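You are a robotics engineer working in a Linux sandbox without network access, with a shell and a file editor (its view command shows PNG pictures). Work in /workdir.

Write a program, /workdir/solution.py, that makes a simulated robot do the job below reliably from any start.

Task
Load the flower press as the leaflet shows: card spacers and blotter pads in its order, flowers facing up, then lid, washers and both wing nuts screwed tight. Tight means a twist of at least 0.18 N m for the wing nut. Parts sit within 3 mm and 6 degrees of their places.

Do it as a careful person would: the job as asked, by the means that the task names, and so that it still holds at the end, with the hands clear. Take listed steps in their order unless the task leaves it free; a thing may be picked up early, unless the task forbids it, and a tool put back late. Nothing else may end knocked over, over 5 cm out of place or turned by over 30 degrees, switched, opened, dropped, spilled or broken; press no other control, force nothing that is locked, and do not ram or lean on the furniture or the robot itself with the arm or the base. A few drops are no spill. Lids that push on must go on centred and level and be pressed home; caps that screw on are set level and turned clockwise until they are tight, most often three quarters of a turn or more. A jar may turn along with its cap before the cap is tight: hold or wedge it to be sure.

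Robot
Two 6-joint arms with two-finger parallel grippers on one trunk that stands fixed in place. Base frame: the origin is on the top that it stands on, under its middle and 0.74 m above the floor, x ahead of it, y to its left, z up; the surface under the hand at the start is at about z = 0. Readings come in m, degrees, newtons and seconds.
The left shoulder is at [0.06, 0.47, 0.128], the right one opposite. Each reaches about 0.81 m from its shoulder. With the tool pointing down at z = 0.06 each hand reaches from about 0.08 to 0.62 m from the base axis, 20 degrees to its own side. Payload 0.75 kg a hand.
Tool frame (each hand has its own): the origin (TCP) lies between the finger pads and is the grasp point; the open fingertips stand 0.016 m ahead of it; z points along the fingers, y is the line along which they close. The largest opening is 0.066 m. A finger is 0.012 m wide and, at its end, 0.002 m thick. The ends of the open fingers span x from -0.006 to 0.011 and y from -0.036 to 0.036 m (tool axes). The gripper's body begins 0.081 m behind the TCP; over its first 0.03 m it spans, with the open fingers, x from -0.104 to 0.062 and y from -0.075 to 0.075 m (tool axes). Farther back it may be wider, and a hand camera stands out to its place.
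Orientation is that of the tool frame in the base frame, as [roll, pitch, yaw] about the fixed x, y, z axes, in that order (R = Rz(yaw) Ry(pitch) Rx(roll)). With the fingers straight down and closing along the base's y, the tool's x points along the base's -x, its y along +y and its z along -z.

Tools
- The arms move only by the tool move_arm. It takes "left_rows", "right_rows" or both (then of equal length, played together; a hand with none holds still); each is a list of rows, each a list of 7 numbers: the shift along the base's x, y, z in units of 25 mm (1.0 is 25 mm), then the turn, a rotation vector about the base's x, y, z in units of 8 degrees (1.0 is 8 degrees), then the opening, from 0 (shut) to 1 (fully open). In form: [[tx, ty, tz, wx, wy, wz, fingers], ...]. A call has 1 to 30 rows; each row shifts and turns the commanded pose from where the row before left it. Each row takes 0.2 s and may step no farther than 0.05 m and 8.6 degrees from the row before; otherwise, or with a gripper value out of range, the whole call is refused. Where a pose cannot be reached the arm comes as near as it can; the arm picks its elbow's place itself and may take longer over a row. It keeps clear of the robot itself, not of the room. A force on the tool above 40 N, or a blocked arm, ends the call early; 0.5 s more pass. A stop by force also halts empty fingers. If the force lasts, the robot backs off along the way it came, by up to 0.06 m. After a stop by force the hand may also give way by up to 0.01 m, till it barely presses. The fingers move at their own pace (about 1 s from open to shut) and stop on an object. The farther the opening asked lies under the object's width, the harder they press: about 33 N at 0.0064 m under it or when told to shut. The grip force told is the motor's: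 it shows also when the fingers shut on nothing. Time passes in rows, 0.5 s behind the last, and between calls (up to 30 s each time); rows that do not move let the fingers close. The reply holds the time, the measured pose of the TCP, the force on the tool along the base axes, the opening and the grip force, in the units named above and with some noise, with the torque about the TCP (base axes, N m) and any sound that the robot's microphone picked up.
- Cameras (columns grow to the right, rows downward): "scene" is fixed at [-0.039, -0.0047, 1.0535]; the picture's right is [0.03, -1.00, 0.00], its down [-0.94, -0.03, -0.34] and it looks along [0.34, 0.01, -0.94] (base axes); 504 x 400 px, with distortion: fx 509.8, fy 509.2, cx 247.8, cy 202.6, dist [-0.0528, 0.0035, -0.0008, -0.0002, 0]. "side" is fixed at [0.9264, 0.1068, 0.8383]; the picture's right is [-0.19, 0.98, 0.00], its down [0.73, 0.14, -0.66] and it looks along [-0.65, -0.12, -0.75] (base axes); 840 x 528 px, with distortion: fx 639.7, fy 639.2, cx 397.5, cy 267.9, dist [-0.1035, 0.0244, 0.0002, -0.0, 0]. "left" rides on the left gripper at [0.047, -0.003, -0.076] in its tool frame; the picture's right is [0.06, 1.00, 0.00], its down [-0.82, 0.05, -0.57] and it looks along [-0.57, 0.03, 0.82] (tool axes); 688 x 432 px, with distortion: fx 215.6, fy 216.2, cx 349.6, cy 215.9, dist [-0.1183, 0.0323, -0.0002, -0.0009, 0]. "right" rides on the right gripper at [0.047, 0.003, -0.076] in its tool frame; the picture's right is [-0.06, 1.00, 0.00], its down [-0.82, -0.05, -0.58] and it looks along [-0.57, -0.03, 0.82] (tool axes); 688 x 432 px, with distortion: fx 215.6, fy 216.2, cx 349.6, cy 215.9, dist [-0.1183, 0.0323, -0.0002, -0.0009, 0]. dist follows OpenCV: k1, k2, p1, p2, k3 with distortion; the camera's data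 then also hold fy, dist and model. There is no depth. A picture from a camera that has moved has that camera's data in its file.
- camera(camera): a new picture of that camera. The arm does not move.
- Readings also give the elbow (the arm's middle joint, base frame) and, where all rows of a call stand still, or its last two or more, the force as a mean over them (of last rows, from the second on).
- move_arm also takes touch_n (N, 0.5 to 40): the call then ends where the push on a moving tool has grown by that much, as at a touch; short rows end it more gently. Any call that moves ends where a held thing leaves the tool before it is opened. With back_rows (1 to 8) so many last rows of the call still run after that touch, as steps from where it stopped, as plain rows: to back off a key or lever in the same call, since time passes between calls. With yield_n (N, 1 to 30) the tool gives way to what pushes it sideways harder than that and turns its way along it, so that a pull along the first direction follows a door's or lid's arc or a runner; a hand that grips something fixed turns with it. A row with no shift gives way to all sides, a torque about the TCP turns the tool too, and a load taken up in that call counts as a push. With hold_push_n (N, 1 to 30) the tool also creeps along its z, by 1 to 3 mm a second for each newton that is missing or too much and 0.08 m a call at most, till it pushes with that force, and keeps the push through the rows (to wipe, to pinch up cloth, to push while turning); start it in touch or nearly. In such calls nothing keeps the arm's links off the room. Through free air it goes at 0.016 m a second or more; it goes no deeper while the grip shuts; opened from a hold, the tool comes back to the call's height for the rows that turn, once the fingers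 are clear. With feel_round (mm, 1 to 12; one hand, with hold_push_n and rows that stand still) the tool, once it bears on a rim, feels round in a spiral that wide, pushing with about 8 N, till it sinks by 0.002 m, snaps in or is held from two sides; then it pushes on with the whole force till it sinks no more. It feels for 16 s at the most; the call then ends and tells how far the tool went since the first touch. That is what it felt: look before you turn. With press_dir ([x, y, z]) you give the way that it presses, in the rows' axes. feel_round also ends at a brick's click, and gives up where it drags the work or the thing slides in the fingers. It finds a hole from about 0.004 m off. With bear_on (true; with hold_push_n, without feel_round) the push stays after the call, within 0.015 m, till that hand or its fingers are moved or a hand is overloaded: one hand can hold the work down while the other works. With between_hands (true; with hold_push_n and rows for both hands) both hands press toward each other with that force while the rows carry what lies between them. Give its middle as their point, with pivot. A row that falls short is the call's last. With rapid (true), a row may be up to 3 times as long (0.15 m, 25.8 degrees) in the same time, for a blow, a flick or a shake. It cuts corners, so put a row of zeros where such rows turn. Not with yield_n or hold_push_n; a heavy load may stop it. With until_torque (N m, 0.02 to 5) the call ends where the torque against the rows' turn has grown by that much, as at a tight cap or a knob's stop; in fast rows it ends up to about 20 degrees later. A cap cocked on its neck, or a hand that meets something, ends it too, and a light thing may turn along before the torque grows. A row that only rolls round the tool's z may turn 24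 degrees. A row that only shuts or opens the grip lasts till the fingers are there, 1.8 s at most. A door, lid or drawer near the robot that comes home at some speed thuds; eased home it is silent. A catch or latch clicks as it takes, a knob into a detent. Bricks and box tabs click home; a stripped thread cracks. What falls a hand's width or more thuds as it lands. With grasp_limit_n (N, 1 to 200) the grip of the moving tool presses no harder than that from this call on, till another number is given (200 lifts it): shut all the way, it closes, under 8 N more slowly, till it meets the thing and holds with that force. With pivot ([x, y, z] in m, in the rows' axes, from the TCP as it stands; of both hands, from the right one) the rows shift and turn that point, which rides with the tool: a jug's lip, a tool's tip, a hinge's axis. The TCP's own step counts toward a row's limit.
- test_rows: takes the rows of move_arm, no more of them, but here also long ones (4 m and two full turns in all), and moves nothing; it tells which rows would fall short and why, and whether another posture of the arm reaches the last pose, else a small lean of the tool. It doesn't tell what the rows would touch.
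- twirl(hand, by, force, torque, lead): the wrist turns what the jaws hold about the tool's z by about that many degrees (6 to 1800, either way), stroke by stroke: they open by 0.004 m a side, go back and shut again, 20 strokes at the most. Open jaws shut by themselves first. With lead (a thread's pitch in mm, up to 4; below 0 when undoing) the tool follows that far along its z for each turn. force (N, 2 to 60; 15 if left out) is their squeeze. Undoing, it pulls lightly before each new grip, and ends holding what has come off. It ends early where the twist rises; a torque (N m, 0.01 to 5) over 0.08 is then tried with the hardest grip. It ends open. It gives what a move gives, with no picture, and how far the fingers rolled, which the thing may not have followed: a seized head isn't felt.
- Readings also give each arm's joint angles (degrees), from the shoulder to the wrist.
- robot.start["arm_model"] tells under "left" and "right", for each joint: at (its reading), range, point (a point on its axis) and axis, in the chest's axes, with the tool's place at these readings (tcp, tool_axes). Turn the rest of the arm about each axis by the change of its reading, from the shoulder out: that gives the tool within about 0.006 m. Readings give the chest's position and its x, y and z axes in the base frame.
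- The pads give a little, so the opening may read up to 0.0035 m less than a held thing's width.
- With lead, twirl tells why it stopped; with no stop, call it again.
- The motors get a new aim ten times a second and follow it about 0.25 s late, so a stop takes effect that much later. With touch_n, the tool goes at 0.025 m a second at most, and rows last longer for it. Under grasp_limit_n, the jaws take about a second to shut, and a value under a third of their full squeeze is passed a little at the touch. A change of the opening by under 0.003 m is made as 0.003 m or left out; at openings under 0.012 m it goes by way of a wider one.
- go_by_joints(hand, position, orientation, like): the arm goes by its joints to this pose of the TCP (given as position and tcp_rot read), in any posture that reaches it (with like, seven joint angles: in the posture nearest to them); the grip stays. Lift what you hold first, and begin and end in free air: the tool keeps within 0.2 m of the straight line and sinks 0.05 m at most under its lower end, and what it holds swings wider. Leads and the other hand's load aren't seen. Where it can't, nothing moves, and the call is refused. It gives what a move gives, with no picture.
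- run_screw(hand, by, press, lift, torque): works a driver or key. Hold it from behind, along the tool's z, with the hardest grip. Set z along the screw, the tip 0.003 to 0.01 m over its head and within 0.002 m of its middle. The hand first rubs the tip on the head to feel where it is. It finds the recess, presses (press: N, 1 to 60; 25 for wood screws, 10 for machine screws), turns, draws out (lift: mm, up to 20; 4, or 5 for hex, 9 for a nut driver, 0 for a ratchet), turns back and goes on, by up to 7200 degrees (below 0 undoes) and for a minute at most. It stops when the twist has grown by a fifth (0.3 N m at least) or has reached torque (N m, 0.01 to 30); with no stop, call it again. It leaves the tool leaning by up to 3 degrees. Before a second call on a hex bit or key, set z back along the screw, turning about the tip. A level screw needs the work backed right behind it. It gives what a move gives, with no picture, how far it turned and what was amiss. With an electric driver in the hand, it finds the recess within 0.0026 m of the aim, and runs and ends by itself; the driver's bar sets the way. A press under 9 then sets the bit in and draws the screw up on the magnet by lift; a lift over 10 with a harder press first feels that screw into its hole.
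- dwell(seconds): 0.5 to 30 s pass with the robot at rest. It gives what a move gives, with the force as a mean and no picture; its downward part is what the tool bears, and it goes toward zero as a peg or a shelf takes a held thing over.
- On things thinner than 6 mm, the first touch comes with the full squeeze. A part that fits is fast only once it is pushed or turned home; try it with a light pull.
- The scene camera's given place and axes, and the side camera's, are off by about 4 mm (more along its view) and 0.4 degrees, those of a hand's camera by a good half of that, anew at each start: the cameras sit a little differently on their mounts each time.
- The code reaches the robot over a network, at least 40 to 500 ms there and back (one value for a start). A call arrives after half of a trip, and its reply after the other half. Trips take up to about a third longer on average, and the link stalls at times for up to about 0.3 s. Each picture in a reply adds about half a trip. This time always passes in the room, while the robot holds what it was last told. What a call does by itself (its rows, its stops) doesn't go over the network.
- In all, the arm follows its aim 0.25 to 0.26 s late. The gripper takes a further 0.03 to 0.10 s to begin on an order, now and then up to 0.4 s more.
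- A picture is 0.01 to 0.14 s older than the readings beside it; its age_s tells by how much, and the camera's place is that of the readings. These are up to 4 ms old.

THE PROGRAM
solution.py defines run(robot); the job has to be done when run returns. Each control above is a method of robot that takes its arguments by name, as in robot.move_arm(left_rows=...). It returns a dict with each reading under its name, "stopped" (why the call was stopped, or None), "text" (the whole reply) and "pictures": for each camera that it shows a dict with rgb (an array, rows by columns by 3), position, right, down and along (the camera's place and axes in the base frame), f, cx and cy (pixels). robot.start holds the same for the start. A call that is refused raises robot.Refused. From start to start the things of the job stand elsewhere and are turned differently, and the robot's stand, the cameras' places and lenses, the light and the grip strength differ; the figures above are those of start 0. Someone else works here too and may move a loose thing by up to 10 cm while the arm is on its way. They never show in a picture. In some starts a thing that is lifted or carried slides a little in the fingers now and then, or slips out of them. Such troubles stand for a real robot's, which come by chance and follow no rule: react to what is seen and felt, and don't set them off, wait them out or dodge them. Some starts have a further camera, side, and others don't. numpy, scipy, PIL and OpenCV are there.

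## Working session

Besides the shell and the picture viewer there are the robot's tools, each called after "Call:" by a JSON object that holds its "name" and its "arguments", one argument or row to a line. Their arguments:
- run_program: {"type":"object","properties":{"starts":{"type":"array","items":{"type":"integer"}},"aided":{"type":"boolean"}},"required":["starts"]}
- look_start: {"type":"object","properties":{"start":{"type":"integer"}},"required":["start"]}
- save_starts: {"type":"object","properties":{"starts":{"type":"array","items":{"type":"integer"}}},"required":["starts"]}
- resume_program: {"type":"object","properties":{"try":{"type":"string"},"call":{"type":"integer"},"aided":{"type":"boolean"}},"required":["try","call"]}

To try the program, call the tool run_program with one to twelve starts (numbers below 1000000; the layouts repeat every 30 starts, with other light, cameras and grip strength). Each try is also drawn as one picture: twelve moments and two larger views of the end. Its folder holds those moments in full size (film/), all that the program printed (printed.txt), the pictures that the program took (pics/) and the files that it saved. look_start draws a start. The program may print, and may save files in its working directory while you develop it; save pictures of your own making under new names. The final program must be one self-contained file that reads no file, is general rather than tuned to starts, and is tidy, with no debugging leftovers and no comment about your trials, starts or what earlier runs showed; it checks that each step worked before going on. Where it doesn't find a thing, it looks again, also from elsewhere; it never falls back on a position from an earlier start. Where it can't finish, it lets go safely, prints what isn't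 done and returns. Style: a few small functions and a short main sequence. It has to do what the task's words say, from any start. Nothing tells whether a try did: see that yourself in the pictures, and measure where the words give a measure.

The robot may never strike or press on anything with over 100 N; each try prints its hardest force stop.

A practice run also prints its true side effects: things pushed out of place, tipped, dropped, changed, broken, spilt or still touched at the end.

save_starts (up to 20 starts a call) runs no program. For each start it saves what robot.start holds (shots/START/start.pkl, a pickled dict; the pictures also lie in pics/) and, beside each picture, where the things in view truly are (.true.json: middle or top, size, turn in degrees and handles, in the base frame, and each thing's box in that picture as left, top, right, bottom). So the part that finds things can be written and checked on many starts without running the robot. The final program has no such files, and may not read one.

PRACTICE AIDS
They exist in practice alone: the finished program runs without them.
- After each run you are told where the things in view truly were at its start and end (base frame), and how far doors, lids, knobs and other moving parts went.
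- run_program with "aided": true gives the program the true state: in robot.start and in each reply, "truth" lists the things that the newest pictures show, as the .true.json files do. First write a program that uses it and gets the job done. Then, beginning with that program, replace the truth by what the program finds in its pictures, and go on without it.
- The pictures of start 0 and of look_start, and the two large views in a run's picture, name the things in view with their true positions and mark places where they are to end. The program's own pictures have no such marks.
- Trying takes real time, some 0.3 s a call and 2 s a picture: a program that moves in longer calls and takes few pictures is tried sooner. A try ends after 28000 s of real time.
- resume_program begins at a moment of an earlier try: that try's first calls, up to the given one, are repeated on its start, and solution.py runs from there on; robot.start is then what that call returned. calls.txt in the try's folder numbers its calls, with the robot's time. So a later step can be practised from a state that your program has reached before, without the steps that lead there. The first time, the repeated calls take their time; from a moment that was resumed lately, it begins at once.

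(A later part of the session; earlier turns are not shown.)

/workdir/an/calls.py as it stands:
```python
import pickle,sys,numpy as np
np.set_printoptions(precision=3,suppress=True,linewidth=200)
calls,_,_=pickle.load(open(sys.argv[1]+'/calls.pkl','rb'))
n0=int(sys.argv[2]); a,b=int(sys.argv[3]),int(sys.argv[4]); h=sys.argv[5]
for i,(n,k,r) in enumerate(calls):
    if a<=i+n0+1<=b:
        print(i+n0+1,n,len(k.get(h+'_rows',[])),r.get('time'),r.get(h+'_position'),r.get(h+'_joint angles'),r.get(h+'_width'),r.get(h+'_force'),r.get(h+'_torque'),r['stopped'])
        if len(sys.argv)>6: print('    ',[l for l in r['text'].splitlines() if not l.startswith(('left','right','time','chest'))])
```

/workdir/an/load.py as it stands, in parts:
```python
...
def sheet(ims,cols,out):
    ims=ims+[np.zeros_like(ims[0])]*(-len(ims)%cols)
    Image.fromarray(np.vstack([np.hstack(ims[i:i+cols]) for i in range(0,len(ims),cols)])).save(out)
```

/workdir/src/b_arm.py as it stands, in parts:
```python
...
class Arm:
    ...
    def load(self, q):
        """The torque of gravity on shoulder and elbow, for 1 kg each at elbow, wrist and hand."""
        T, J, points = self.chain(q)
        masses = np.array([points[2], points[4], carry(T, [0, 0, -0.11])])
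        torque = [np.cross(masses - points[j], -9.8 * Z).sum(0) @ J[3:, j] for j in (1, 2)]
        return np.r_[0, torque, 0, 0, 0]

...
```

```bash
cd /workdir; python3 an/calls.py runs/020_start14 0 748 757 left t | cut -c1-420; echo; python3 an/calls.py runs/020_start14 0 552 612 right | cut -c1-220; sed -n '/^\[55[0-9]/,/^\[64[0-9]/p' runs/020_start14/log.txt | cut -c1-250
```

```text
748 move_arm 4 1302.9 [0.2775, 0.1229, 0.1268] [55.9, 13.0, 0.0, 92.7, 4.3, 75.9, 0.1] 0.046 [2.3, -2.5, 0.5] [-0.03, 0.03, -0.01] None
     []
749 dwell 0 1304.0 [0.2773, 0.123, 0.1268] [55.9, 13.0, 0.0, 92.7, 4.3, 75.9, 0.1] 0.046 [2.4, -2.5, 0.0] [0.0, 0.01, 0.0] None
     []
750 camera 0 None None None None None None None
     ['taken']
751 move_arm 13 1307.9 [0.2778, 0.123, 0.1103] [56.0, 14.3, 0.0, 94.1, 4.1, 73.7, -59.1] 0.046 [0.5, 0.6, -0.1] [0.03, 0.01, 0.03] None
     []
752 move_arm 2 1309.0 [0.2768, 0.1224, 0.1048] [56.0, 14.5, 0.0, 94.9, 4.5, 72.5, -59.6] 0.046 [-0.1, 0.1, 0.6] [0.03, 0.01, 0.03] None
     []
753 move_arm 2 1310.0 [0.2763, 0.1221, 0.1045] [56.0, 14.5, 0.0, 95.0, 4.7, 72.4, -59.7] 0.046 [0.2, -1.9, -0.2] [0.02, 0.0, 0.04] None
     []
754 move_arm 12 1312.5 [0.2781, 0.1226, 0.1042] [55.9, 14.5, 0.0, 95.0, 4.1, 72.1, -175.2] 0.0194 [1.4, 0.0, 1.0] [0.05, 0.01, 0.07] None
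     []
755 go_by_joints 0 1313.3 [0.2785, 0.1224, 0.1041] [55.9, 14.5, 0.0, 95.0, 4.1, 71.9, -175.3] 0.0191 [0.9, 0.0, 0.1] [0.05, 0.02, 0.02] None
     []
756 dwell 0 1314.5 [0.2786, 0.1224, 0.1041] [55.9, 14.5, 0.0, 95.1, 4.1, 71.9, -175.3] 0.0191 [0.6, -0.9, 1.0] [0.04, 0.03, 0.0] None
     []
757 move_arm 2 1316.0 [0.2778, 0.1234, 0.1045] [55.9, 14.5, 0.0, 95.0, 4.1, 72.3, -175.3] 0.0312 [-0.8, 0.6, -1.0] [-0.03, -0.04, -0.01] None
     []

552 move_arm 13 891.5 [0.277, -0.0195, 0.1058] [64.8, 29.5, 0.0, 70.9, -1.3, 78.1, -60.8] 0.0462 [-0.5, 0.2, -0.1] [-0.04, -0.07, -0.03] None
553 move_arm 13 895.6 [0.2784, -0.0203, 0.1065] [64.7, 29.5, 0.0, 70.8, -1.5, 78.2, 159.7] 0.0194 [-1.0, -3.0, 0.8] [0.01, 0.01, 0.06] None
554 move_arm 13 898.9 [0.2782, -0.0181, 0.1072] [64.8, 29.5, 0.0, 70.7, -1.4, 77.9, -60.8] 0.0462 [-0.3, -0.1, -0.8] [-0.01, 0.01, -0.03] None
555 move_arm 13 902.9 [0.278, -0.0194, 0.106] [64.8, 29.5, 0.0, 70.8, -1.4, 77.9, 159.2] 0.0189 [-0.3, -0.7, -1.4] [0.03, -0.02, 0.08] None
556 move_arm 13 906.3 [0.2777, -0.0186, 0.1061] [64.8, 29.6, 0.0, 70.8, -1.5, 77.8, -61.0] 0.046 [-0.6, -2.6, -0.2] [-0.02, -0.04, 0.0] None
557 move_arm 13 911.2 [0.2788, -0.0196, 0.1059] [64.8, 29.6, 0.0, 70.8, -1.7, 78.1, 159.7] 0.0191 [-0.3, -2.8, 0.6] [-0.02, 0.02, 0.09] None
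558 move_arm 13 914.5 [0.2781, -0.0165, 0.106] [64.9, 29.6, 0.0, 70.7, -1.5, 77.4, -60.9] 0.0462 [-0.9, 0.0, -0.6] [0.03, 0.02, -0.05] None
559 move_arm 13 918.9 [0.2777, -0.0179, 0.1055] [64.9, 29.7, 0.0, 70.7, -1.6, 77.8, 159.2] 0.0187 [-2.1, -3.4, -0.2] [0.01, -0.08, 0.02] None
560 move_arm 13 922.2 [0.277, -0.0159, 0.1051] [64.9, 29.7, 0.0, 70.7, -1.3, 77.4, -61.1] 0.0458 [-0.5, -0.6, 0.5] [-0.02, 0.02, -0.01] None
561 move_arm 13 927.1 [0.2779, -0.0182, 0.1039] [64.8, 29.8, 0.0, 71.0, -1.4, 77.5, 159.4] 0.0189 [-1.6, -2.7, -0.5] [-0.01, -0.06, 0.03] None
562 move_arm 13 930.7 [0.2773, -0.0164, 0.1031] [64.9, 29.8, 0.0, 71.0, -1.2, 77.0, -61.0] 0.046 [-0.7, 1.0, 0.1] [0.03, -0.05, -0.09] None
563 move_arm 13 934.4 [0.2783, -0.0196, 0.102] [64.8, 29.8, 0.0, 71.2, -1.6, 77.5, 159.6] 0.0191 [-0.7, -4.1, -0.5] [-0.02, -0.07, 0.07] None
564 move_arm 13 938.1 [0.2783, -0.0158, 0.103] [64.9, 29.9, 0.0, 70.7, -1.4, 77.1, -60.7] 0.0462 [1.1, 0.7, 0.4] [-0.05, -0.01, -0.02] None
565 move_arm 13 942.1 [0.2771, -0.0175, 0.1015] [64.9, 29.9, 0.0, 71.1, -1.4, 77.2, 159.1] 0.0187 [-0.1, -1.1, -0.3] [0.03, 0.0, 0.03] None
566 move_arm 13 945.8 [0.2769, -0.0167, 0.1015] [64.9, 30.0, 0.0, 71.0, -1.3, 77.1, -61.4] 0.0455 [-1.8, -1.9, 0.4] [-0.01, 0.01, -0.02] None
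567 move_arm 13 950.3 [0.2774, -0.018, 0.1013] [64.9, 30.0, 0.0, 71.0, -1.5, 77.4, 159.7] 0.0187 [-1.0, -2.4, 0.2] [-0.02, 0.04, 0.01] None
568 move_arm 13 953.9 [0.2771, -0.0162, 0.1007] [64.9, 30.0, 0.0, 71.1, -1.2, 76.9, -60.9] 0.0458 [1.2, 1.5, 0.8] [0.01, 0.03, -0.04] None
569 move_arm 13 958.4 [0.2788, -0.0201, 0.1009] [64.7, 30.0, 0.0, 71.1, -1.6, 77.6, 159.3] 0.0189 [-0.7, -2.2, -0.2] [-0.01, -0.02, 0.06] None
570 move_arm 13 961.7 [0.277, -0.0162, 0.1008] [64.9, 30.0, 0.0, 71.1, -1.2, 76.9, -60.9] 0.046 [0.4, -1.4, -0.8] [0.0, -0.01, -0.04] None
571 move_arm 13 966.5 [0.2786, -0.0198, 0.1007] [64.8, 30.0, 0.0, 71.1, -1.9, 77.6, 159.4] 0.0198 [-1.9, -4.6, 0.6] [-0.02, -0.03, 0.11] None
572 move_arm 13 969.8 [0.2758, -0.016, 0.1013] [65.0, 30.1, 0.0, 70.9, -1.1, 77.3, -61.0] 0.0458 [-0.8, -3.6, -1.8] [0.01, -0.03, -0.06] None
573 move_arm 13 972.0 [0.2781, -0.014, 0.1013] [65.0, 30.1, 0.0, 70.9, -1.3, 76.5, -1.0] 0.0178 [-1.2, -1.6, 0.2] [-0.01, -0.04, 0.0] stopped in row 6 (right hand): the torque grew by the amount asked; the commanded pose
574 move_arm 4 973.5 [0.2784, -0.0142, 0.1014] [65.0, 30.1, 0.0, 70.8, -1.4, 76.6, 5.2] 0.018 [0.4, -1.4, 0.5] [-0.04, -0.07, 0.02] None
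575 move_arm 4 975.0 [0.2796, -0.0134, 0.102] [64.9, 30.1, 0.0, 70.8, -1.4, 76.3, 12.0] 0.0187 [1.1, 1.5, 1.7] [-0.01, 0.0, 0.08] None
576 move_arm 4 976.4 [0.28, -0.0132, 0.1021] [64.9, 30.1, 0.0, 70.8, -1.5, 76.2, 18.6] 0.0198 [1.1, 0.6, -0.5] [0.07, 0.05, 0.27] None
577 move_arm 4 977.9 [0.2804, -0.0134, 0.102] [64.9, 30.1, 0.0, 70.8, -1.7, 76.2, 25.8] 0.0198 [2.4, 1.2, 2.3] [0.02, 0.07, 0.3] None
578 move_arm 4 979.3 [0.2807, -0.0138, 0.102] [64.8, 30.0, 0.0, 70.8, -1.7, 76.2, 32.4] 0.02 [1.5, 0.8, 1.2] [0.04, -0.05, 0.36] None
579 move_arm 4 980.8 [0.281, -0.0144, 0.1024] [64.8, 30.0, 0.0, 70.8, -1.8, 76.3, 39.5] 0.0205 [-0.3, -1.4, 0.1] [0.08, -0.09, 0.43] None
580 move_arm 5 982.1 [0.2797, -0.0138, 0.101] [64.8, 30.0, 0.0, 71.0, -1.4, 76.0, 22.9] 0.018 [0.8, 0.0, 0.6] [0.01, -0.01, -0.03] stopped in row 4 (right hand): the held thing left the tool; the commanded pose is now th
581 dwell 0 983.3 [0.2794, -0.014, 0.1009] [64.8, 30.0, 0.0, 71.0, -1.3, 76.1, 22.3] 0.018 [-0.1, -0.9, -0.1] [0.03, 0.0, 0.04] None
582 dwell 0 984.4 [0.2795, -0.014, 0.101] [64.8, 30.0, 0.0, 71.0, -1.3, 76.1, 22.3] 0.018 [-0.7, -0.2, -0.9] [-0.02, 0.0, 0.02] None
583 move_arm 2 985.7 [0.2801, -0.0135, 0.101] [64.8, 30.0, 0.0, 71.0, -1.4, 75.9, 22.6] 0.0299 [-0.8, 0.0, -0.4] [-0.02, 0.04, 0.04] None
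584 move_arm 6 987.6 [0.2806, -0.0161, 0.1603] [64.7, 28.8, 0.0, 61.8, -1.5, 87.1, 22.8] 0.0299 [0.6, -0.5, -1.7] [0.07, 0.01, 0.03] None
585 go_by_joints 0 988.5 [0.2805, -0.0164, 0.1606] [64.7, 28.7, 0.0, 61.7, -1.5, 87.2, 22.8] 0.0299 [0.2, 0.3, 0.0] [0.08, 0.0, 0.01] None
586 move_arm 2 990.0 [0.2808, -0.0166, 0.1605] [64.7, 28.7, 0.0, 61.7, -1.6, 87.3, 22.8] 0.066 [-0.5, -0.8, -0.7] [0.03, 0.0, 0.02] None
587 dwell 0 991.1 [0.2808, -0.0165, 0.1607] [64.7, 28.7, 0.0, 61.7, -1.6, 87.3, 22.8] 0.066 [-0.4, -1.0, -0.6] [0.07, 0.03, 0.01] None
588 camera 0 None None None None None None None
589 move_arm 6 993.4 [0.2782, -0.0184, 0.1305] [64.8, 28.7, 0.0, 67.5, -1.5, 81.8, -2.5] 0.046 [-0.9, 0.7, 0.4] [0.01, -0.01, -0.02] None
590 dwell 0 994.6 [0.2781, -0.0185, 0.1302] [64.8, 28.7, 0.0, 67.5, -1.5, 81.8, -2.5] 0.046 [0.2, 0.9, 2.4] [-0.03, 0.02, -0.01] None
591 camera 0 None None None None None None None
592 move_arm 14 998.7 [0.2772, -0.0196, 0.1254] [65.0, 28.9, 0.0, 68.2, -1.8, 81.4, -62.6] 0.046 [-1.2, -1.1, 0.6] [0.04, -0.01, -0.02] None
593 dwell 0 999.9 [0.2772, -0.0196, 0.1254] [65.0, 28.9, 0.0, 68.2, -1.8, 81.4, -62.6] 0.046 [-0.6, -1.8, -0.2] [0.04, 0.04, -0.02] None
594 camera 0 None None None None None None None
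595 move_arm 26 1006.4 [0.2786, -0.0178, 0.1302] [64.7, 28.7, 0.0, 67.6, -1.3, 81.5, 56.8] 0.046 [0.4, 0.2, -1.3] [-0.06, -0.02, 0.05] None
596 dwell 0 1007.6 [0.2786, -0.0177, 0.1305] [64.7, 28.6, 0.0, 67.6, -1.3, 81.5, 56.8] 0.046 [0.6, 1.8, -1.7] [-0.03, -0.01, 0.02] None
597 camera 0 None None None None None None None
598 move_arm 15 1012.0 [0.2786, -0.0177, 0.109] [64.8, 29.4, 0.0, 70.5, -1.6, 77.9, -10.5] 0.046 [0.2, 0.6, 0.9] [-0.04, 0.02, -0.03] None
599 move_arm 2 1013.1 [0.278, -0.0179, 0.1019] [64.9, 29.5, 0.0, 71.7, -1.6, 76.5, -10.5] 0.046 [1.0, 0.2, 1.3] [-0.01, 0.03, 0.0] None
600 move_arm 2 1014.1 [0.2777, -0.0192, 0.0991] [64.9, 29.8, 0.0, 71.7, -1.6, 76.8, -10.6] 0.046 [-1.3, -1.2, 0.0] [0.02, 0.02, -0.02] None
601 move_arm 10 1016.2 [0.2792, -0.0199, 0.0991] [64.7, 29.8, 0.0, 71.8, -1.8, 76.8, 41.7] 0.0167 [0.0, 1.2, 0.1] [0.0, -0.06, 0.02] stopped in row 6 (right hand): the torque grew by the amount asked; the commanded pose 
602 move_arm 4 1017.7 [0.2786, -0.0196, 0.0991] [64.7, 29.8, 0.0, 71.8, -1.6, 76.8, 47.2] 0.0198 [-0.4, 0.4, -0.2] [0.01, -0.04, 0.03] None
603 move_arm 4 1019.2 [0.2789, -0.0196, 0.0991] [64.7, 29.8, 0.0, 71.8, -1.7, 76.7, 54.2] 0.0198 [1.1, -0.7, -0.4] [-0.01, 0.0, -0.01] None
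604 move_arm 4 1021.2 [0.2789, -0.02, 0.0991] [64.7, 29.8, 0.0, 71.8, -1.7, 76.8, 60.2] 0.0216 [0.2, -0.9, 0.7] [0.06, -0.04, 0.52] None
605 move_arm 4 1022.7 [0.2787, -0.0201, 0.0991] [64.8, 29.8, 0.0, 71.8, -1.8, 76.9, 67.1] 0.0216 [0.2, -1.2, 0.9] [0.0, -0.09, 0.66] None
606 move_arm 5 1024.0 [0.2784, -0.0199, 0.0975] [64.8, 29.8, 0.0, 72.0, -1.7, 76.5, 51.1] 0.0189 [0.7, 1.4, -0.3] [0.01, -0.01, -0.03] stopped in row 4 (right hand): the held thing left the tool; the commanded pose is no
607 dwell 0 1025.2 [0.2785, -0.0205, 0.0977] [64.8, 29.8, 0.0, 72.0, -1.8, 76.6, 51.1] 0.0189 [-0.3, -1.3, -0.8] [0.02, -0.06, 0.04] None
608 move_arm 2 1026.4 [0.2775, -0.0201, 0.0976] [64.8, 29.8, 0.0, 72.0, -1.6, 76.6, 51.1] 0.0308 [-0.2, -0.5, 0.0] [-0.04, -0.01, -0.03] None
609 move_arm 6 1028.3 [0.2788, -0.0214, 0.16] [64.6, 28.5, 0.0, 62.1, -1.6, 88.4, 51.1] 0.0308 [-0.1, 0.1, -2.2] [0.02, 0.03, 0.02] None
610 go_by_joints 0 1029.5 [0.2791, -0.0212, 0.1605] [64.7, 28.5, 0.0, 62.1, -1.7, 88.3, 51.1] 0.0308 [0.0, 0.5, -0.8] [0.01, 0.02, 0.0] None
611 move_arm 2 1031.0 [0.2794, -0.021, 0.1606] [64.7, 28.5, 0.0, 62.1, -1.7, 88.2, 51.1] 0.066 [0.5, 1.9, 1.4] [-0.01, 0.02, -0.01] None
612 dwell 0 1032.2 [0.2794, -0.021, 0.1606] [64.7, 28.5, 0.0, 62.1, -1.7, 88.2, 51.1] 0.066 [0.8, 1.5, 0.7] [0.02, 0.03, 0.04] None
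[551 888] stroke [ 0.66  0.5  -0.74] 0.0194 [0.02 0.05 0.04]
[553 896] stroke [-0.55  1.9  -2.37] 0.0194 [0.01 0.01 0.06]
[555 903] stroke [-0.19  0.96 -2.37] 0.0189 [ 0.03 -0.02  0.08]
[557 911] stroke [-0.93  1.31 -2.73] 0.0191 [-0.02  0.02  0.09]
[559 919] stroke [ 0.04 -0.46 -2.8 ] 0.0187 [ 0.01 -0.08  0.02]
[561 927] stroke [-0.16 -0.14 -1.68] 0.0189 [-0.01 -0.06  0.03]
[563 934] stroke [-0.54  1.28 -0.35] 0.0191 [-0.02 -0.07  0.07]
[565 942] stroke [ 0.59 -0.82 -0.32] 0.0187 [0.03 0.   0.03]
[567 950] stroke [ 0.29 -0.37 -0.64] 0.0187 [-0.02  0.04  0.01]
[569 958] stroke [-1.04  1.74 -0.77] 0.0189 [-0.01 -0.02  0.06]
[571 966] stroke [-0.85  1.52 -1.04] 0.0198 [-0.02 -0.03  0.11]
[573 972] STOP move_arm stopped in row 6 (right hand): the torque grew by the amount asked; the commanded pose is now the measured one
[573 972] seat 12 -1.001 [-0.5  -4.29 -1.53] [0.05 0.04 0.06 0.08 0.09 0.02 0.03 0.07 0.03 0.01 0.06 0.11]
[579 981] tight [ 0.   -0.03  0.03  0.22  0.25  0.31  0.38]
[580 982] STOP move_arm stopped in row 4 (right hand): the held thing left the tool; the commanded pose is now the measured one
[580 982] SETBACK fasten_nut (-1,) stopped in row 4 (right hand): the held thing left the tool
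[588 991] nuts [array([278.03, 163.94,  19.  ])]
[591 995] on stud [ 0.41  0.17 -8.72] 71.87 fit 0.6089 [([0.279, -0.024, 0.085], -108.0, 0), ([0.278, 0.164, 0.017], 77.0, 115)]
[594 1000] on stud [-0.52  0.26 -9.84] 71.85 fit 0.6737 [([0.279, -0.024, 0.085], -108.0, 0), ([0.278, 0.164, 0.017], 77.0, 115)]
[597 1008] on stud [ 0.53 -0.2  -8.08] 71.75 fit 0.8613 [([0.279, -0.024, 0.085], -108.0, 0), ([0.278, 0.164, 0.017], 77.0, 115)]
[601 1016] STOP move_arm stopped in row 6 (right hand): the torque grew by the amount asked; the commanded pose is now the measured one
[601 1016] seat 1 41.69 [-1.46  1.74  2.08] [0.05]
[605 1023] tight [ 0.   -0.02 -0.06  0.47  0.61]
[606 1024] STOP move_arm stopped in row 4 (right hand): the held thing left the tool; the commanded pose is now the measured one
[606 1024] SETBACK fasten_nut (-1,) stopped in row 4 (right hand): the held thing left the tool
[613 1032] nuts [array([278.03, 163.94,  19.  ])]
[616 1037] on stud [ 0.23  0.42 -9.36] 42.75 fit 0.6283 [([0.279, -0.024, 0.085], -136.0, 0), ([0.278, 0.164, 0.017], 77.0, 115)]
[619 1042] on stud [-0.34  0.32 -9.66] 43.05 fit 0.7009 [([0.279, -0.024, 0.085], -136.0, 0), ([0.278, 0.164, 0.017], 77.0, 115)]
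[623 1052] STOP move_arm stopped in row 6 (right hand): the torque grew by the amount asked; the commanded pose is now the measured one
[623 1052] seat 1 69.09 [-1.95  0.99 -0.71] [0.05]
[626 1057] tight [0.   0.   0.6  0.83]
[633 1067] on stud [ 0.11  0.44 -8.91] 17.73 fit 0.6234 [([0.279, -0.024, 0.085], -161.0, 0), ([0.278, 0.164, 0.017], 77.0, 115)]
[636 1072] on stud [-0.02  0.41 -8.92] 18.53 fit 0.7126 [([0.279, -0.024, 0.085], -161.0, 0), ([0.278, 0.164, 0.017], 77.0, 115)]
[636 1072] STEP fasten_nut (1,)
[641 1085] nuts [array([278.74, 163.37,  19.  ])]
```

```bash
cd /workdir; sed -n '/^\[41[0-9]/,/^\[66[0-9]/p' runs/020_start27/log.txt | cut -c1-260 | grep -v -E "hover|peck|in hand"
```

```text
[411 762] nuts [array([158.56, 292.43,   7.  ]), array([ 162.7 , -259.33,    7.  ])]
[411 762] nut [ 163.88 -258.39    6.1 ] tilt 97.31 axis 15.53 roll -14.61 fit 0.899 [([0.149, 0.294, 0.006], 130.0, 98), ([0.151, -0.259, 0.006], 108.0, 98)]
[414 767] nuts [array([158.56, 292.43,   7.  ]), array([ 162.41, -259.36,    7.  ])]
[414 767] nut [ 163.83 -258.37    6.03] tilt 97.55 axis 15.5 roll -14.37 fit 0.9137 [([0.149, 0.294, 0.006], 130.0, 98), ([0.151, -0.259, 0.006], 108.0, 98)]
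[414 767] grasp yaw 17.45 lean 7.554 opening 0.04221
[418 777] gripped nut 0.0326 [ 0.05  0.33 -0.4   0.5  -5.85  3.84] [-0.6 -2.  18.1]
[419 779] STOP move_arm stopped in row 5 (right hand): the held thing left the tool; the commanded pose is now the measured one
[419 779] SETBACK fasten_nut (-1,) stopped in row 5 (right hand): the held thing left the tool
[425 787] nuts [array([158.56, 292.43,   7.  ]), array([ 136.02, -256.87,    7.  ])]
[428 792] nuts [array([158.56, 292.43,   7.  ]), array([ 138.41, -258.17,    7.  ])]
[428 792] nut [ 139.68 -258.15    8.97] tilt 0.02651 axis 87.6 roll -0.00104 fit 0.5937 [([0.149, 0.294, 0.006], 130.0, 98), ([0.123, -0.256, 0.005], 60.0, 115)]
[431 799] nuts [array([158.56, 292.43,   7.  ]), array([ 135.39, -257.32,    7.  ])]
[431 799] nut [ 134.74 -255.35    5.59] tilt 115.1 axis 151.3 roll 2.3 fit 0.7653 [([0.149, 0.294, 0.006], 130.0, 98), ([0.123, -0.256, 0.005], 60.0, 115)]
[434 811] nuts [array([158.56, 292.43,   7.  ]), array([ 136.46, -255.07,    7.  ])]
[434 811] nut [ 134.62 -255.7     6.26] tilt 115.7 axis 152.1 roll 4.014 fit 0.7998 [([0.149, 0.294, 0.006], 130.0, 98), ([0.123, -0.256, 0.005], 60.0, 115)]
[434 811] grasp yaw -119.9 lean 0 opening 0.02905
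[439 822] gripped nut 0.0122 [-0.87  0.49 -0.62  1.93 -1.14  2.4 ] [-2.2 -2.4 11.2]
[442 826] holding [1.01 5.04 8.53] tilt 105 [([0.149, 0.294, 0.006], 130.0, 98), ([0.122, -0.254, 0.115], 51.0, 89)]
[442 826] set down [ 140.08 -200.      0.  ] lean 0.3078 nut 105 [ 73.43   2.28 131.58  -0.81  50.01  62.77]
[449 848] down [ 0.06  0.03 -0.76 -3.67 -1.04  2.18] [ 0.3 -2.4  8.6] 105.2
[454 856] nuts [array([158.56, 292.43,   7.  ]), array([ 139.89, -203.79,    7.  ])]
[454 856] nut [ 140.79 -204.86    6.22] tilt 96.7 axis -98.29 roll -15.3 fit 0.8335 [([0.149, 0.294, 0.006], 130.0, 98), ([0.129, -0.205, 0.006], 174.0, 98)]
[457 865] nuts [array([158.56, 292.43,   7.  ]), array([ 140.48, -204.13,    7.  ])]
[457 865] nut [ 140.81 -205.2     6.32] tilt 96.59 axis -98.75 roll -15.51 fit 0.878 [([0.149, 0.294, 0.006], 130.0, 98), ([0.129, -0.205, 0.006], 174.0, 98)]
[460 871] nuts [array([158.56, 292.43,   7.  ]), array([ 140.27, -203.81,    7.  ])]
[460 871] nut [ 140.72 -205.27    6.29] tilt 97.79 axis -99.03 roll -14.89 fit 0.898 [([0.149, 0.294, 0.006], 130.0, 98), ([0.129, -0.205, 0.006], 174.0, 98)]
[460 871] grasp yaw -96.94 lean 7.787 opening 0.04216
[465 882] gripped nut 0.0326 [ 4.49 -1.5  -0.59 -2.86  0.77 -7.03] [-3.5 -3.  13.2]
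[468 886] holding [13.57  1.46 11.21] tilt 89.84 [([0.149, 0.294, 0.006], 130.0, 98), ([0.125, -0.203, 0.116], 170.0, 99)]
[468 886] set down [290.15 -34.81  71.2 ] lean 76 nut 15.3 [  45.48   20.61  125.7   121.84   57.38 -152.06]
[474 910] down [ 0.52 -0.46 -1.15 -8.87 -3.2   0.24] [-1.  -1.2  3.6] 14.83
[480 928] nuts [array([158.56, 292.43,   7.  ]), array([288.88, -39.24,  78.2 ])]
[480 928] nut [288.84 -39.53  80.15] tilt 0.02023 axis 84.55 roll 0.001938 fit 0.8653 [([0.149, 0.294, 0.006], 130.0, 98), ([0.278, -0.039, 0.081], -11.0, 0)]
[484 942] nuts [array([158.56, 292.43,   7.  ]), array([288.63, -37.93,  78.2 ])]
[484 942] nut [289.02 -38.58  81.09] tilt 0.02928 axis -31.66 roll 0.02743 fit 0.8083 [([0.149, 0.294, 0.006], 130.0, 98), ([0.278, -0.039, 0.081], -11.0, 0)]
[487 950] nuts [array([158.56, 292.43,   7.  ]), array([289.26, -37.35,  78.2 ])]
[487 950] nut [289.07 -38.28  81.38] tilt 0.0448 axis -66.53 roll 0.02539 fit 0.8333 [([0.149, 0.294, 0.006], 130.0, 98), ([0.278, -0.039, 0.081], -11.0, 0)]
[487 950] grasp yaw 78.95 lean 0 opening 0.0426
[491 959] gripped nut 0.033 [ 0.01 -0.42 -0.06  0.85  2.   -5.29] [0.1 0.4 3.7]
[494 963] holding [ 1.64  0.09 21.03] tilt 0.1546 [([0.149, 0.294, 0.006], 130.0, 98), ([0.278, -0.04, 0.109], -11.0, 1)]
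[510 1010] on stud [ 0.68 -0.   -4.08] -0.3919 fit 0.8498 [([0.149, 0.294, 0.006], 130.0, 98), ([0.279, -0.076, 0.09], 179.0, 0)]
[515 1026] stroke [-0.54  0.93 -0.33] 0.0192 [ 0.03 -0.02  0.07]
[517 1034] stroke [ 0.03  0.35 -1.06] 0.0195 [0.01 0.03 0.07]
[519 1042] stroke [-0.43 -0.03 -1.85] 0.0189 [-0.05  0.04  0.07]
[521 1050] stroke [-1.03  0.67 -1.71] 0.0189 [-0.01 -0.01  0.05]
[523 1058] stroke [-0.65  0.81 -1.57] 0.0192 [0.02 0.03 0.03]
[525 1066] stroke [-0.2  -0.29 -1.68] 0.0198 [-0.03  0.03  0.02]
[527 1074] stroke [-0.2  -0.06 -1.35] 0.0192 [0.01 0.   0.03]
[529 1083] stroke [ 0.26 -0.73 -1.78] 0.0198 [ 0.02 -0.01  0.  ]
[531 1091] stroke [ 0.27 -0.01 -0.4 ] 0.0192 [-0.01 -0.01  0.04]
[533 1099] stroke [0.6  0.86 0.18] 0.0186 [0.06 0.03 0.02]
[535 1106] STOP move_arm stopped in row 6 (right hand): the torque grew by the amount asked; the commanded pose is now the measured one
[535 1106] seat 11 -0.8094 [-0.61  0.11 -0.06] [0.05 0.07 0.07 0.07 0.05 0.03 0.02 0.03 0.   0.04 0.02]
[541 1117] tight [ 0.   -0.02  0.04  0.21  0.25  0.36  0.31]
[542 1118] STOP move_arm stopped in row 4 (right hand): the held thing left the tool; the commanded pose is now the measured one
[542 1118] SETBACK fasten_nut (-1,) stopped in row 4 (right hand): the held thing left the tool
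[549 1128] nuts [array([158.56, 292.43,   7.  ])]
[553 1134] on stud [ 0.83  0.04 -7.04] 67.57 fit 0.7734 [([0.149, 0.294, 0.006], 130.0, 98), ([0.279, -0.074, 0.085], 67.0, 0)]
[557 1144] STOP move_arm stopped in row 6 (right hand): the torque grew by the amount asked; the commanded pose is now the measured one
[557 1144] seat 1 43.31 [0.32 1.24 0.06] [0.05]
[561 1151] tight [ 0.   -0.01  0.    0.32  0.56]
[562 1153] STOP move_arm stopped in row 5 (right hand): the held thing left the tool; the commanded pose is now the measured one
[562 1153] SETBACK fasten_nut (-1,) stopped in row 5 (right hand): the held thing left the tool
[569 1162] nuts [array([158.56, 292.43,   7.  ])]
[572 1168] on stud [ 0.27  0.67 -5.71] 41.36 fit 0.7439 [([0.149, 0.294, 0.006], 130.0, 98), ([0.279, -0.074, 0.085], 41.0, 0)]
[576 1177] STOP move_arm stopped in row 6 (right hand): the torque grew by the amount asked; the commanded pose is now the measured one
[576 1177] seat 1 70.49 [ 0.17  0.73 -0.  ] [0.05]
[580 1184] tight [ 0.   -0.03 -0.04  0.45  0.83]
[581 1185] STOP move_arm stopped in row 4 (right hand): the held thing left the tool; the commanded pose is now the measured one
[581 1185] SETBACK fasten_nut (-1,) stopped in row 4 (right hand): the held thing left the tool
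[589 1196] nuts [array([158.56, 292.43,   7.  ])]
[592 1205] on stud [ 0.19  0.73 -5.04] 16.22 fit 0.7334 [([0.149, 0.294, 0.006], 130.0, 98), ([0.279, -0.075, 0.085], 15.0, 0)]
[596 1214] STOP move_arm stopped in row 6 (right hand): the torque grew by the amount asked; the commanded pose is now the measured one
[596 1214] seat 1 96.42 [ 3.21  0.5  -0.4 ] [0.05]
[627 1272] not tight [ 0.    0.01  0.02  0.01 -0.07 -0.04 -0.01 -0.02 -0.03  0.01 -0.05 -0.05 -0.03 -0.02  0.01 -0.02 -0.07 -0.01  0.01  0.    0.03  0.03  0.14  0.13  0.13  0.05 -0.06  0.   -0.03 -0.05 -0.07]
[627 1272] SETBACK fasten_nut (-1,) the wing nut does not get tight
[634 1282] nuts [array([158.56, 292.43,   7.  ])]
[637 1289] on stud [ 0.48  1.02 -1.33] 15.12 fit 0.6887 [([0.149, 0.294, 0.006], 130.0, 98), ([0.281, -0.073, 0.085], 14.0, 0)]
[640 1296] on stud [ 1.57  1.03 -2.67] 12.26 fit 0.7982 [([0.149, 0.294, 0.006], 130.0, 98), ([0.281, -0.073, 0.085], 14.0, 0)]
[644 1308] STOP move_arm stopped in row 6 (right hand): the torque grew by the amount asked; the commanded pose is now the measured one
[644 1308] seat 1 99.62 [-0.91  0.97 -0.62] [0.05]
[647 1314] tight [0.   0.08 0.76 0.95]
[654 1327] on stud [-0.09  1.   -7.06] -1.539 fit 0.7883 [([0.149, 0.294, 0.006], 130.0, 98), ([0.28, -0.073, 0.085], -2.0, 0)]
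[654 1327] STEP fasten_nut (1,)
[658 1338] nuts [array([157.88, 292.57,   7.  ])]
[658 1338] nut [159.14 293.18   6.11] tilt 97.47 axis 38.71 roll -14.49 fit 0.8368 [([0.149, 0.294, 0.006], 130.0, 98), ([0.28, -0.073, 0.085], -2.0, 0)]
[662 1345] nuts [array([157.44, 293.68,   7.  ])]
```

```bash
cd /workdir; python3 - <<'E'
exec(open('/workdir/an/load.py').read())
ims=[]
for run,ns in (('020_start27',(510,553,572,592,637,640,654)),('020_start14',(591,594,597,616,619))):
    for n in ns:
        f=glob.glob(f'runs/{run}/pics/{n:03d}_*.png')[0]
        im=np.array(Image.open(f).convert('RGB'))[60:260,250:450]
        ims.append(cv2.resize(im,(400,400),interpolation=cv2.INTER_CUBIC))
sheet(ims,4,'m.png')
E
```

```text
Traceback (most recent call last):
  File "<stdin>", line 5, in <module>
IndexError: list index out of range
```

View /workdir/m.png

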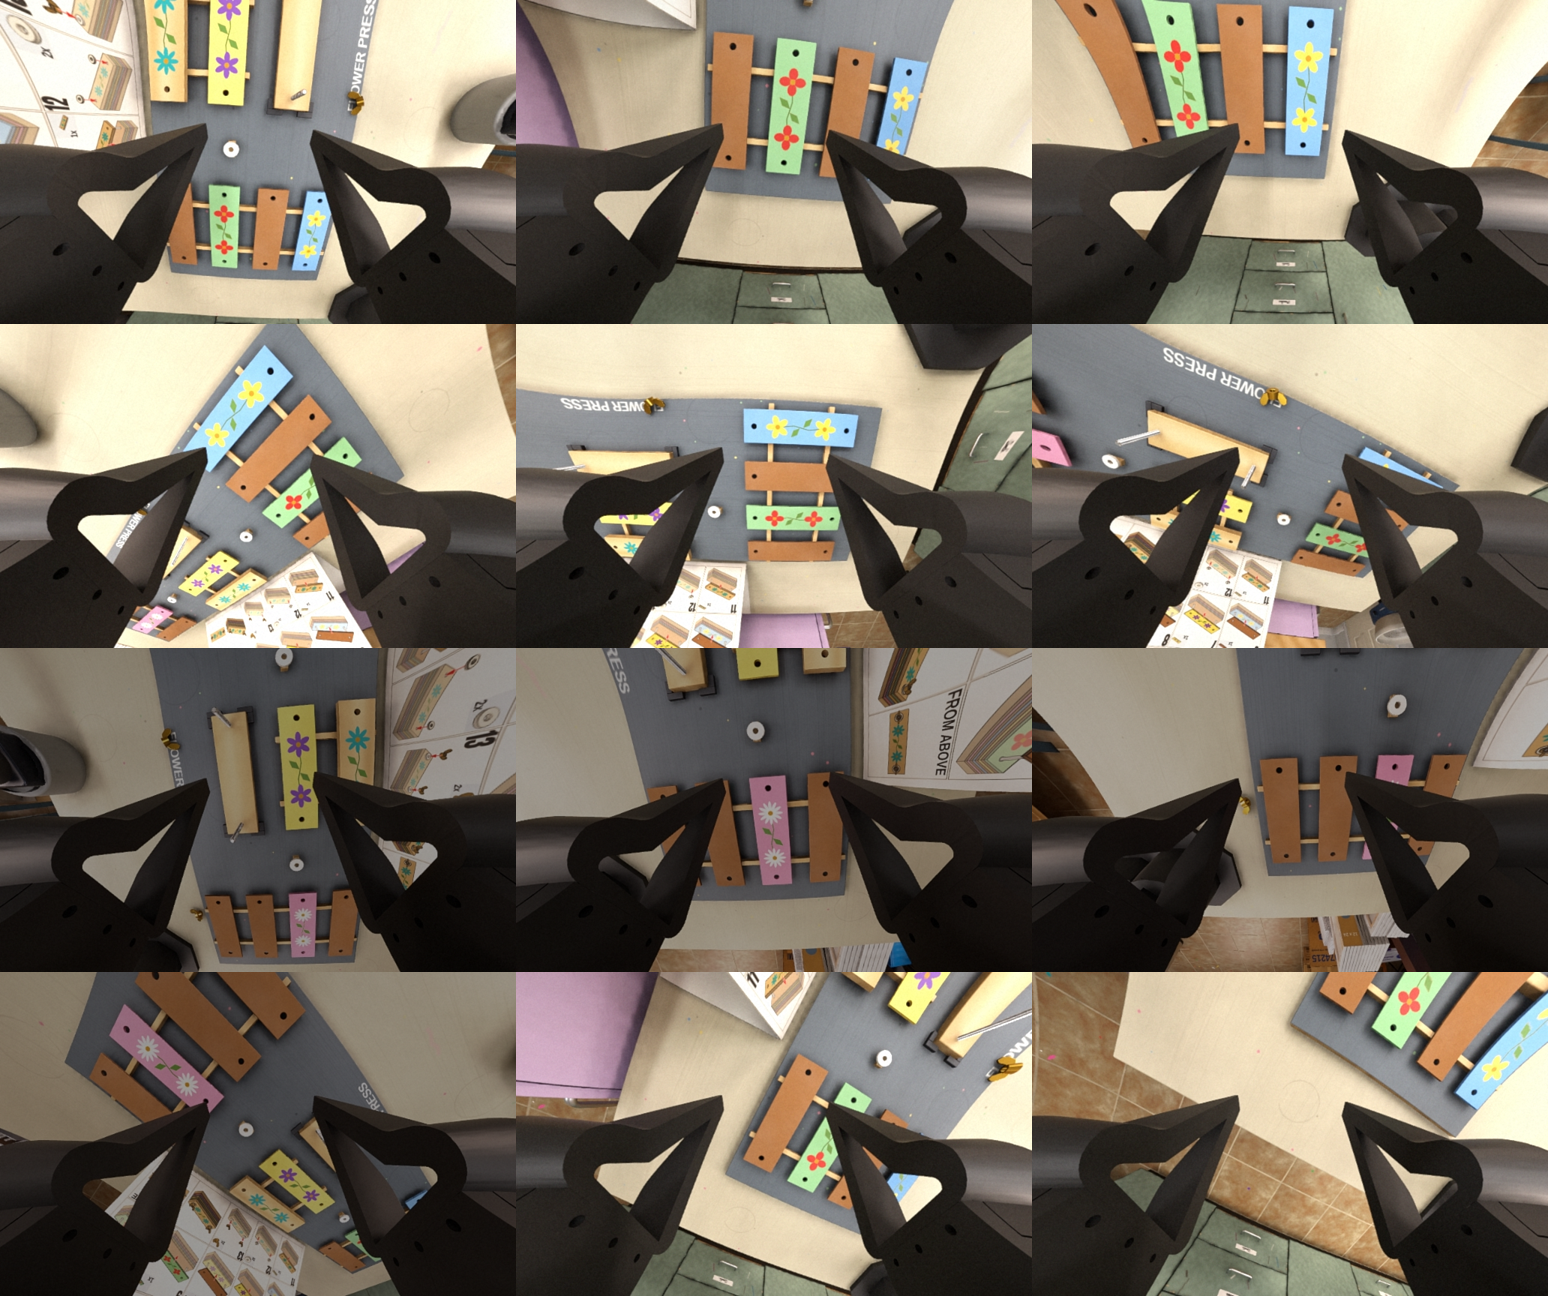

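```bash
cd /workdir; ls runs/020_start27/pics | tr '\n' ' '; echo; ls runs/020_start14/pics | wc -l; python3 -c "
import pickle
c,v,s=pickle.load(open('runs/020_start27/calls.pkl','rb')); print(len(v),[x[0] for x in v])"
```

```text
000_left.json 000_left.png 000_right.json 000_right.png 000_scene.json 000_scene.png 000_side.json 000_side.png 008_left.json 008_left.png 012_left.json 012_left.png 016_left.json 016_left.png 021_left.json 021_left.png 025_left.json 025_left.png 029_left.json 029_left.png 035_right.json 035_right.png 039_right.json 039_right.png 043_right.json 043_right.png 048_right.json 048_right.png 052_right.json 052_right.png 056_right.json 056_right.png 061_right.json 061_right.png 065_right.json 065_right.png 074_right.json 074_right.png 077_right.json 077_right.png 083_right.json 083_right.png 089_right.json 089_right.png 093_right.json 093_right.png 096_right.json 096_right.png 105_right.json 105_right.png 108_right.json 108_right.png 114_right.json 114_right.png 120_right.json 120_right.png 124_right.json 124_right.png 127_right.json 127_right.png 135_right.json 135_right.png 139_right.json 139_right.png 145_right.json 145_right.png 151_right.json 151_right.png 158_left.json 158_left.png 161_left.json 161_left.png 169_left.json 169_left.png 172_left.json 172_left.png 179_left.json 179_left.png 186_left.json 186_left.png 189_left.json 189_left.png 192_left.json 192_left.png 200_left.json 200_left.png 203_left.json 203_left.png 209_left.json 209_left.png 214_left.json 214_left.png 219_right.json 219_right.png 222_right.json 222_right.png 233_right.json 233_right.png 236_right.json 236_right.png 243_right.json 243_right.png 248_right.json 248_right.png 251_right.json 251_right.png 255_right.json 255_right.png 262_right.json 262_right.png 265_right.json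 265_right.png 279_right.json 279_right.png 285_right.json 285_right.png 289_left.json 289_left.png 292_left.json 292_left.png 302_left.json 302_left.png 305_left.json 305_left.png 310_left.json 310_left.png 316_left.json 316_left.png 319_left.json 319_left.png 322_left.json 322_left.png 334_left.json 334_left.png 337_left.json 337_left.png 340_left.json 340_left.png 348_left.json 348_left.png 351_left.json 351_left.png 356_left.json 356_left.png 361_left.json 361_left.png 366_right.json 366_right.png 369_right.json 369_right.png 376_right.json 376_right.png 379_right.json 379_right.png 386_right.json 386_right.png 391_right.json 391_right.png 394_right.json 394_right.png 397_right.json 397_right.png 405_right.json 405_right.png 408_right.json 408_right.png 416_right.json 416_right.png 421_left.json 421_left.png 424_left.json 424_left.png 431_left.json 431_left.png 434_left.json 434_left.png 445_left.json 445_left.png 448_left.json 448_left.png 451_left.json 451_left.png 455_right.json 455_right.png 459_right.json 459_right.png 462_right.json 462_right.png 465_right.json 465_right.png 476_right.json 476_right.png 479_right.json 479_right.png 483_right.json 483_right.png 486_right.json 486_right.png 494_right.json 494_right.png 499_right.json 499_right.png 507_right.json 507_right.png 510_right.json 510_right.png 513_right.json 513_right.png 522_right.json 522_right.png 526_right.json 526_right.png 534_right.json 534_right.png 539_right.json 539_right.png 542_right.json 542_right.png 549_right.json 549_right.png 552_right.json 552_right.png 555_right.json 555_right.png 566_right.json 566_right.png 607_right.json 607_right.png 611_right.json 611_right.png 628_right.json 628_right.png 631_right.json 631_right.png 648_right.json 648_right.png 651_right.json 651_right.png 694_right.json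 694_right.png 697_right.json 697_right.png 701_right.json 701_right.png 715_right.json 715_right.png 719_left.json 719_left.png 723_left.json 723_left.png 727_left.json 727_left.png 736_left.json 736_left.png 740_left.json 740_left.png 747_left.json 747_left.png 752_left.json 752_left.png 757_left.json 757_left.png 765_left.json 765_left.png 769_left.json 769_left.png 778_left.json 778_left.png 782_left.json 782_left.png 785_left.json 785_left.png 792_left.json 792_left.png 796_left.json 796_left.png 799_left.json 799_left.png 809_left.json 809_left.png 821_left.json 821_left.png 827_left.json 827_left.png 833_left.json 833_left.png 839_left.json 839_left.png 845_left.json 845_left.png 852_left.json 852_left.png 
308
142 [6, 9, 12, 16, 19, 22, 26, 29, 32, 36, 39, 42, 46, 49, 56, 59, 64, 69, 72, 75, 82, 85, 90, 95, 98, 101, 108, 111, 117, 122, 128, 131, 138, 141, 147, 153, 156, 159, 166, 169, 174, 179, 183, 186, 196, 199, 205, 210, 213, 216, 223, 226, 239, 244, 248, 251, 260, 263, 268, 273, 276, 279, 290, 293, 296, 303, 306, 311, 316, 320, 323, 330, 333, 339, 344, 347, 350, 357, 360, 368, 372, 375, 382, 385, 395, 398, 401, 405, 408, 411, 414, 425, 428, 431, 434, 442, 446, 454, 457, 460, 468, 472, 480, 484, 487, 494, 497, 500, 510, 549, 553, 569, 572, 589, 592, 634, 637, 640, 654, 658, 662, 666, 674, 678, 685, 690, 695, 703, 707, 715, 719, 722, 729, 733, 736, 745, 757, 763, 769, 775, 781, 787]
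```

```bash
cd /workdir; cat >> an/load.py <<'E'
def viewmap(run):
    calls,views,start=pickle.load(open(run+'/calls.pkl','rb'))
    files=[f for f in sorted(glob.glob(run+'/pics/*.png'),key=lambda f:int(f.split('/')[-1].split('_')[0])) if not f.split('/')[-1].startswith('000') and ('left' in f or 'right' in f)]
    return {v[0]:(f,*v[1:]) for f,v in zip(files[-len(views):],views)}
E
cat > an/pics.py <<'E'
exec(open('/workdir/an/load.py').read())
# pics.py crop(x0,y0,x1,y1)|full scale cols run:n,n,.. ...
box=[0,0,688,432] if sys.argv[1]=='full' else list(map(int,sys.argv[1].split(','))); s=float(sys.argv[2]); ims=[]
for spec in sys.argv[4:]:
    run,ns=spec.split(':'); m=viewmap('runs/'+run)
    if '-' in ns: a,b=map(int,ns.split('-')); ns=[n for n in m if a<=n<=b]
    else: ns=map(int,ns.split(','))
    for n in ns:
        im=np.array(Image.open(m[n][0]).convert('RGB'))[box[1]:box[3],box[0]:box[2]]
        im=cv2.resize(im,None,fx=s,fy=s,interpolation=cv2.INTER_CUBIC); cv2.putText(im,f'{run[9:]}:{n}',(2,12),0,.45,(255,0,255),1); ims.append(im)
sheet(ims,int(sys.argv[3]),'/workdir/m.png')
E
python3 an/pics.py 250,60,450,260 1.9 4 020_start27:510,553,572,592,637,640,654 020_start14:591,594,597,616,619
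```

```text
(no output)
```

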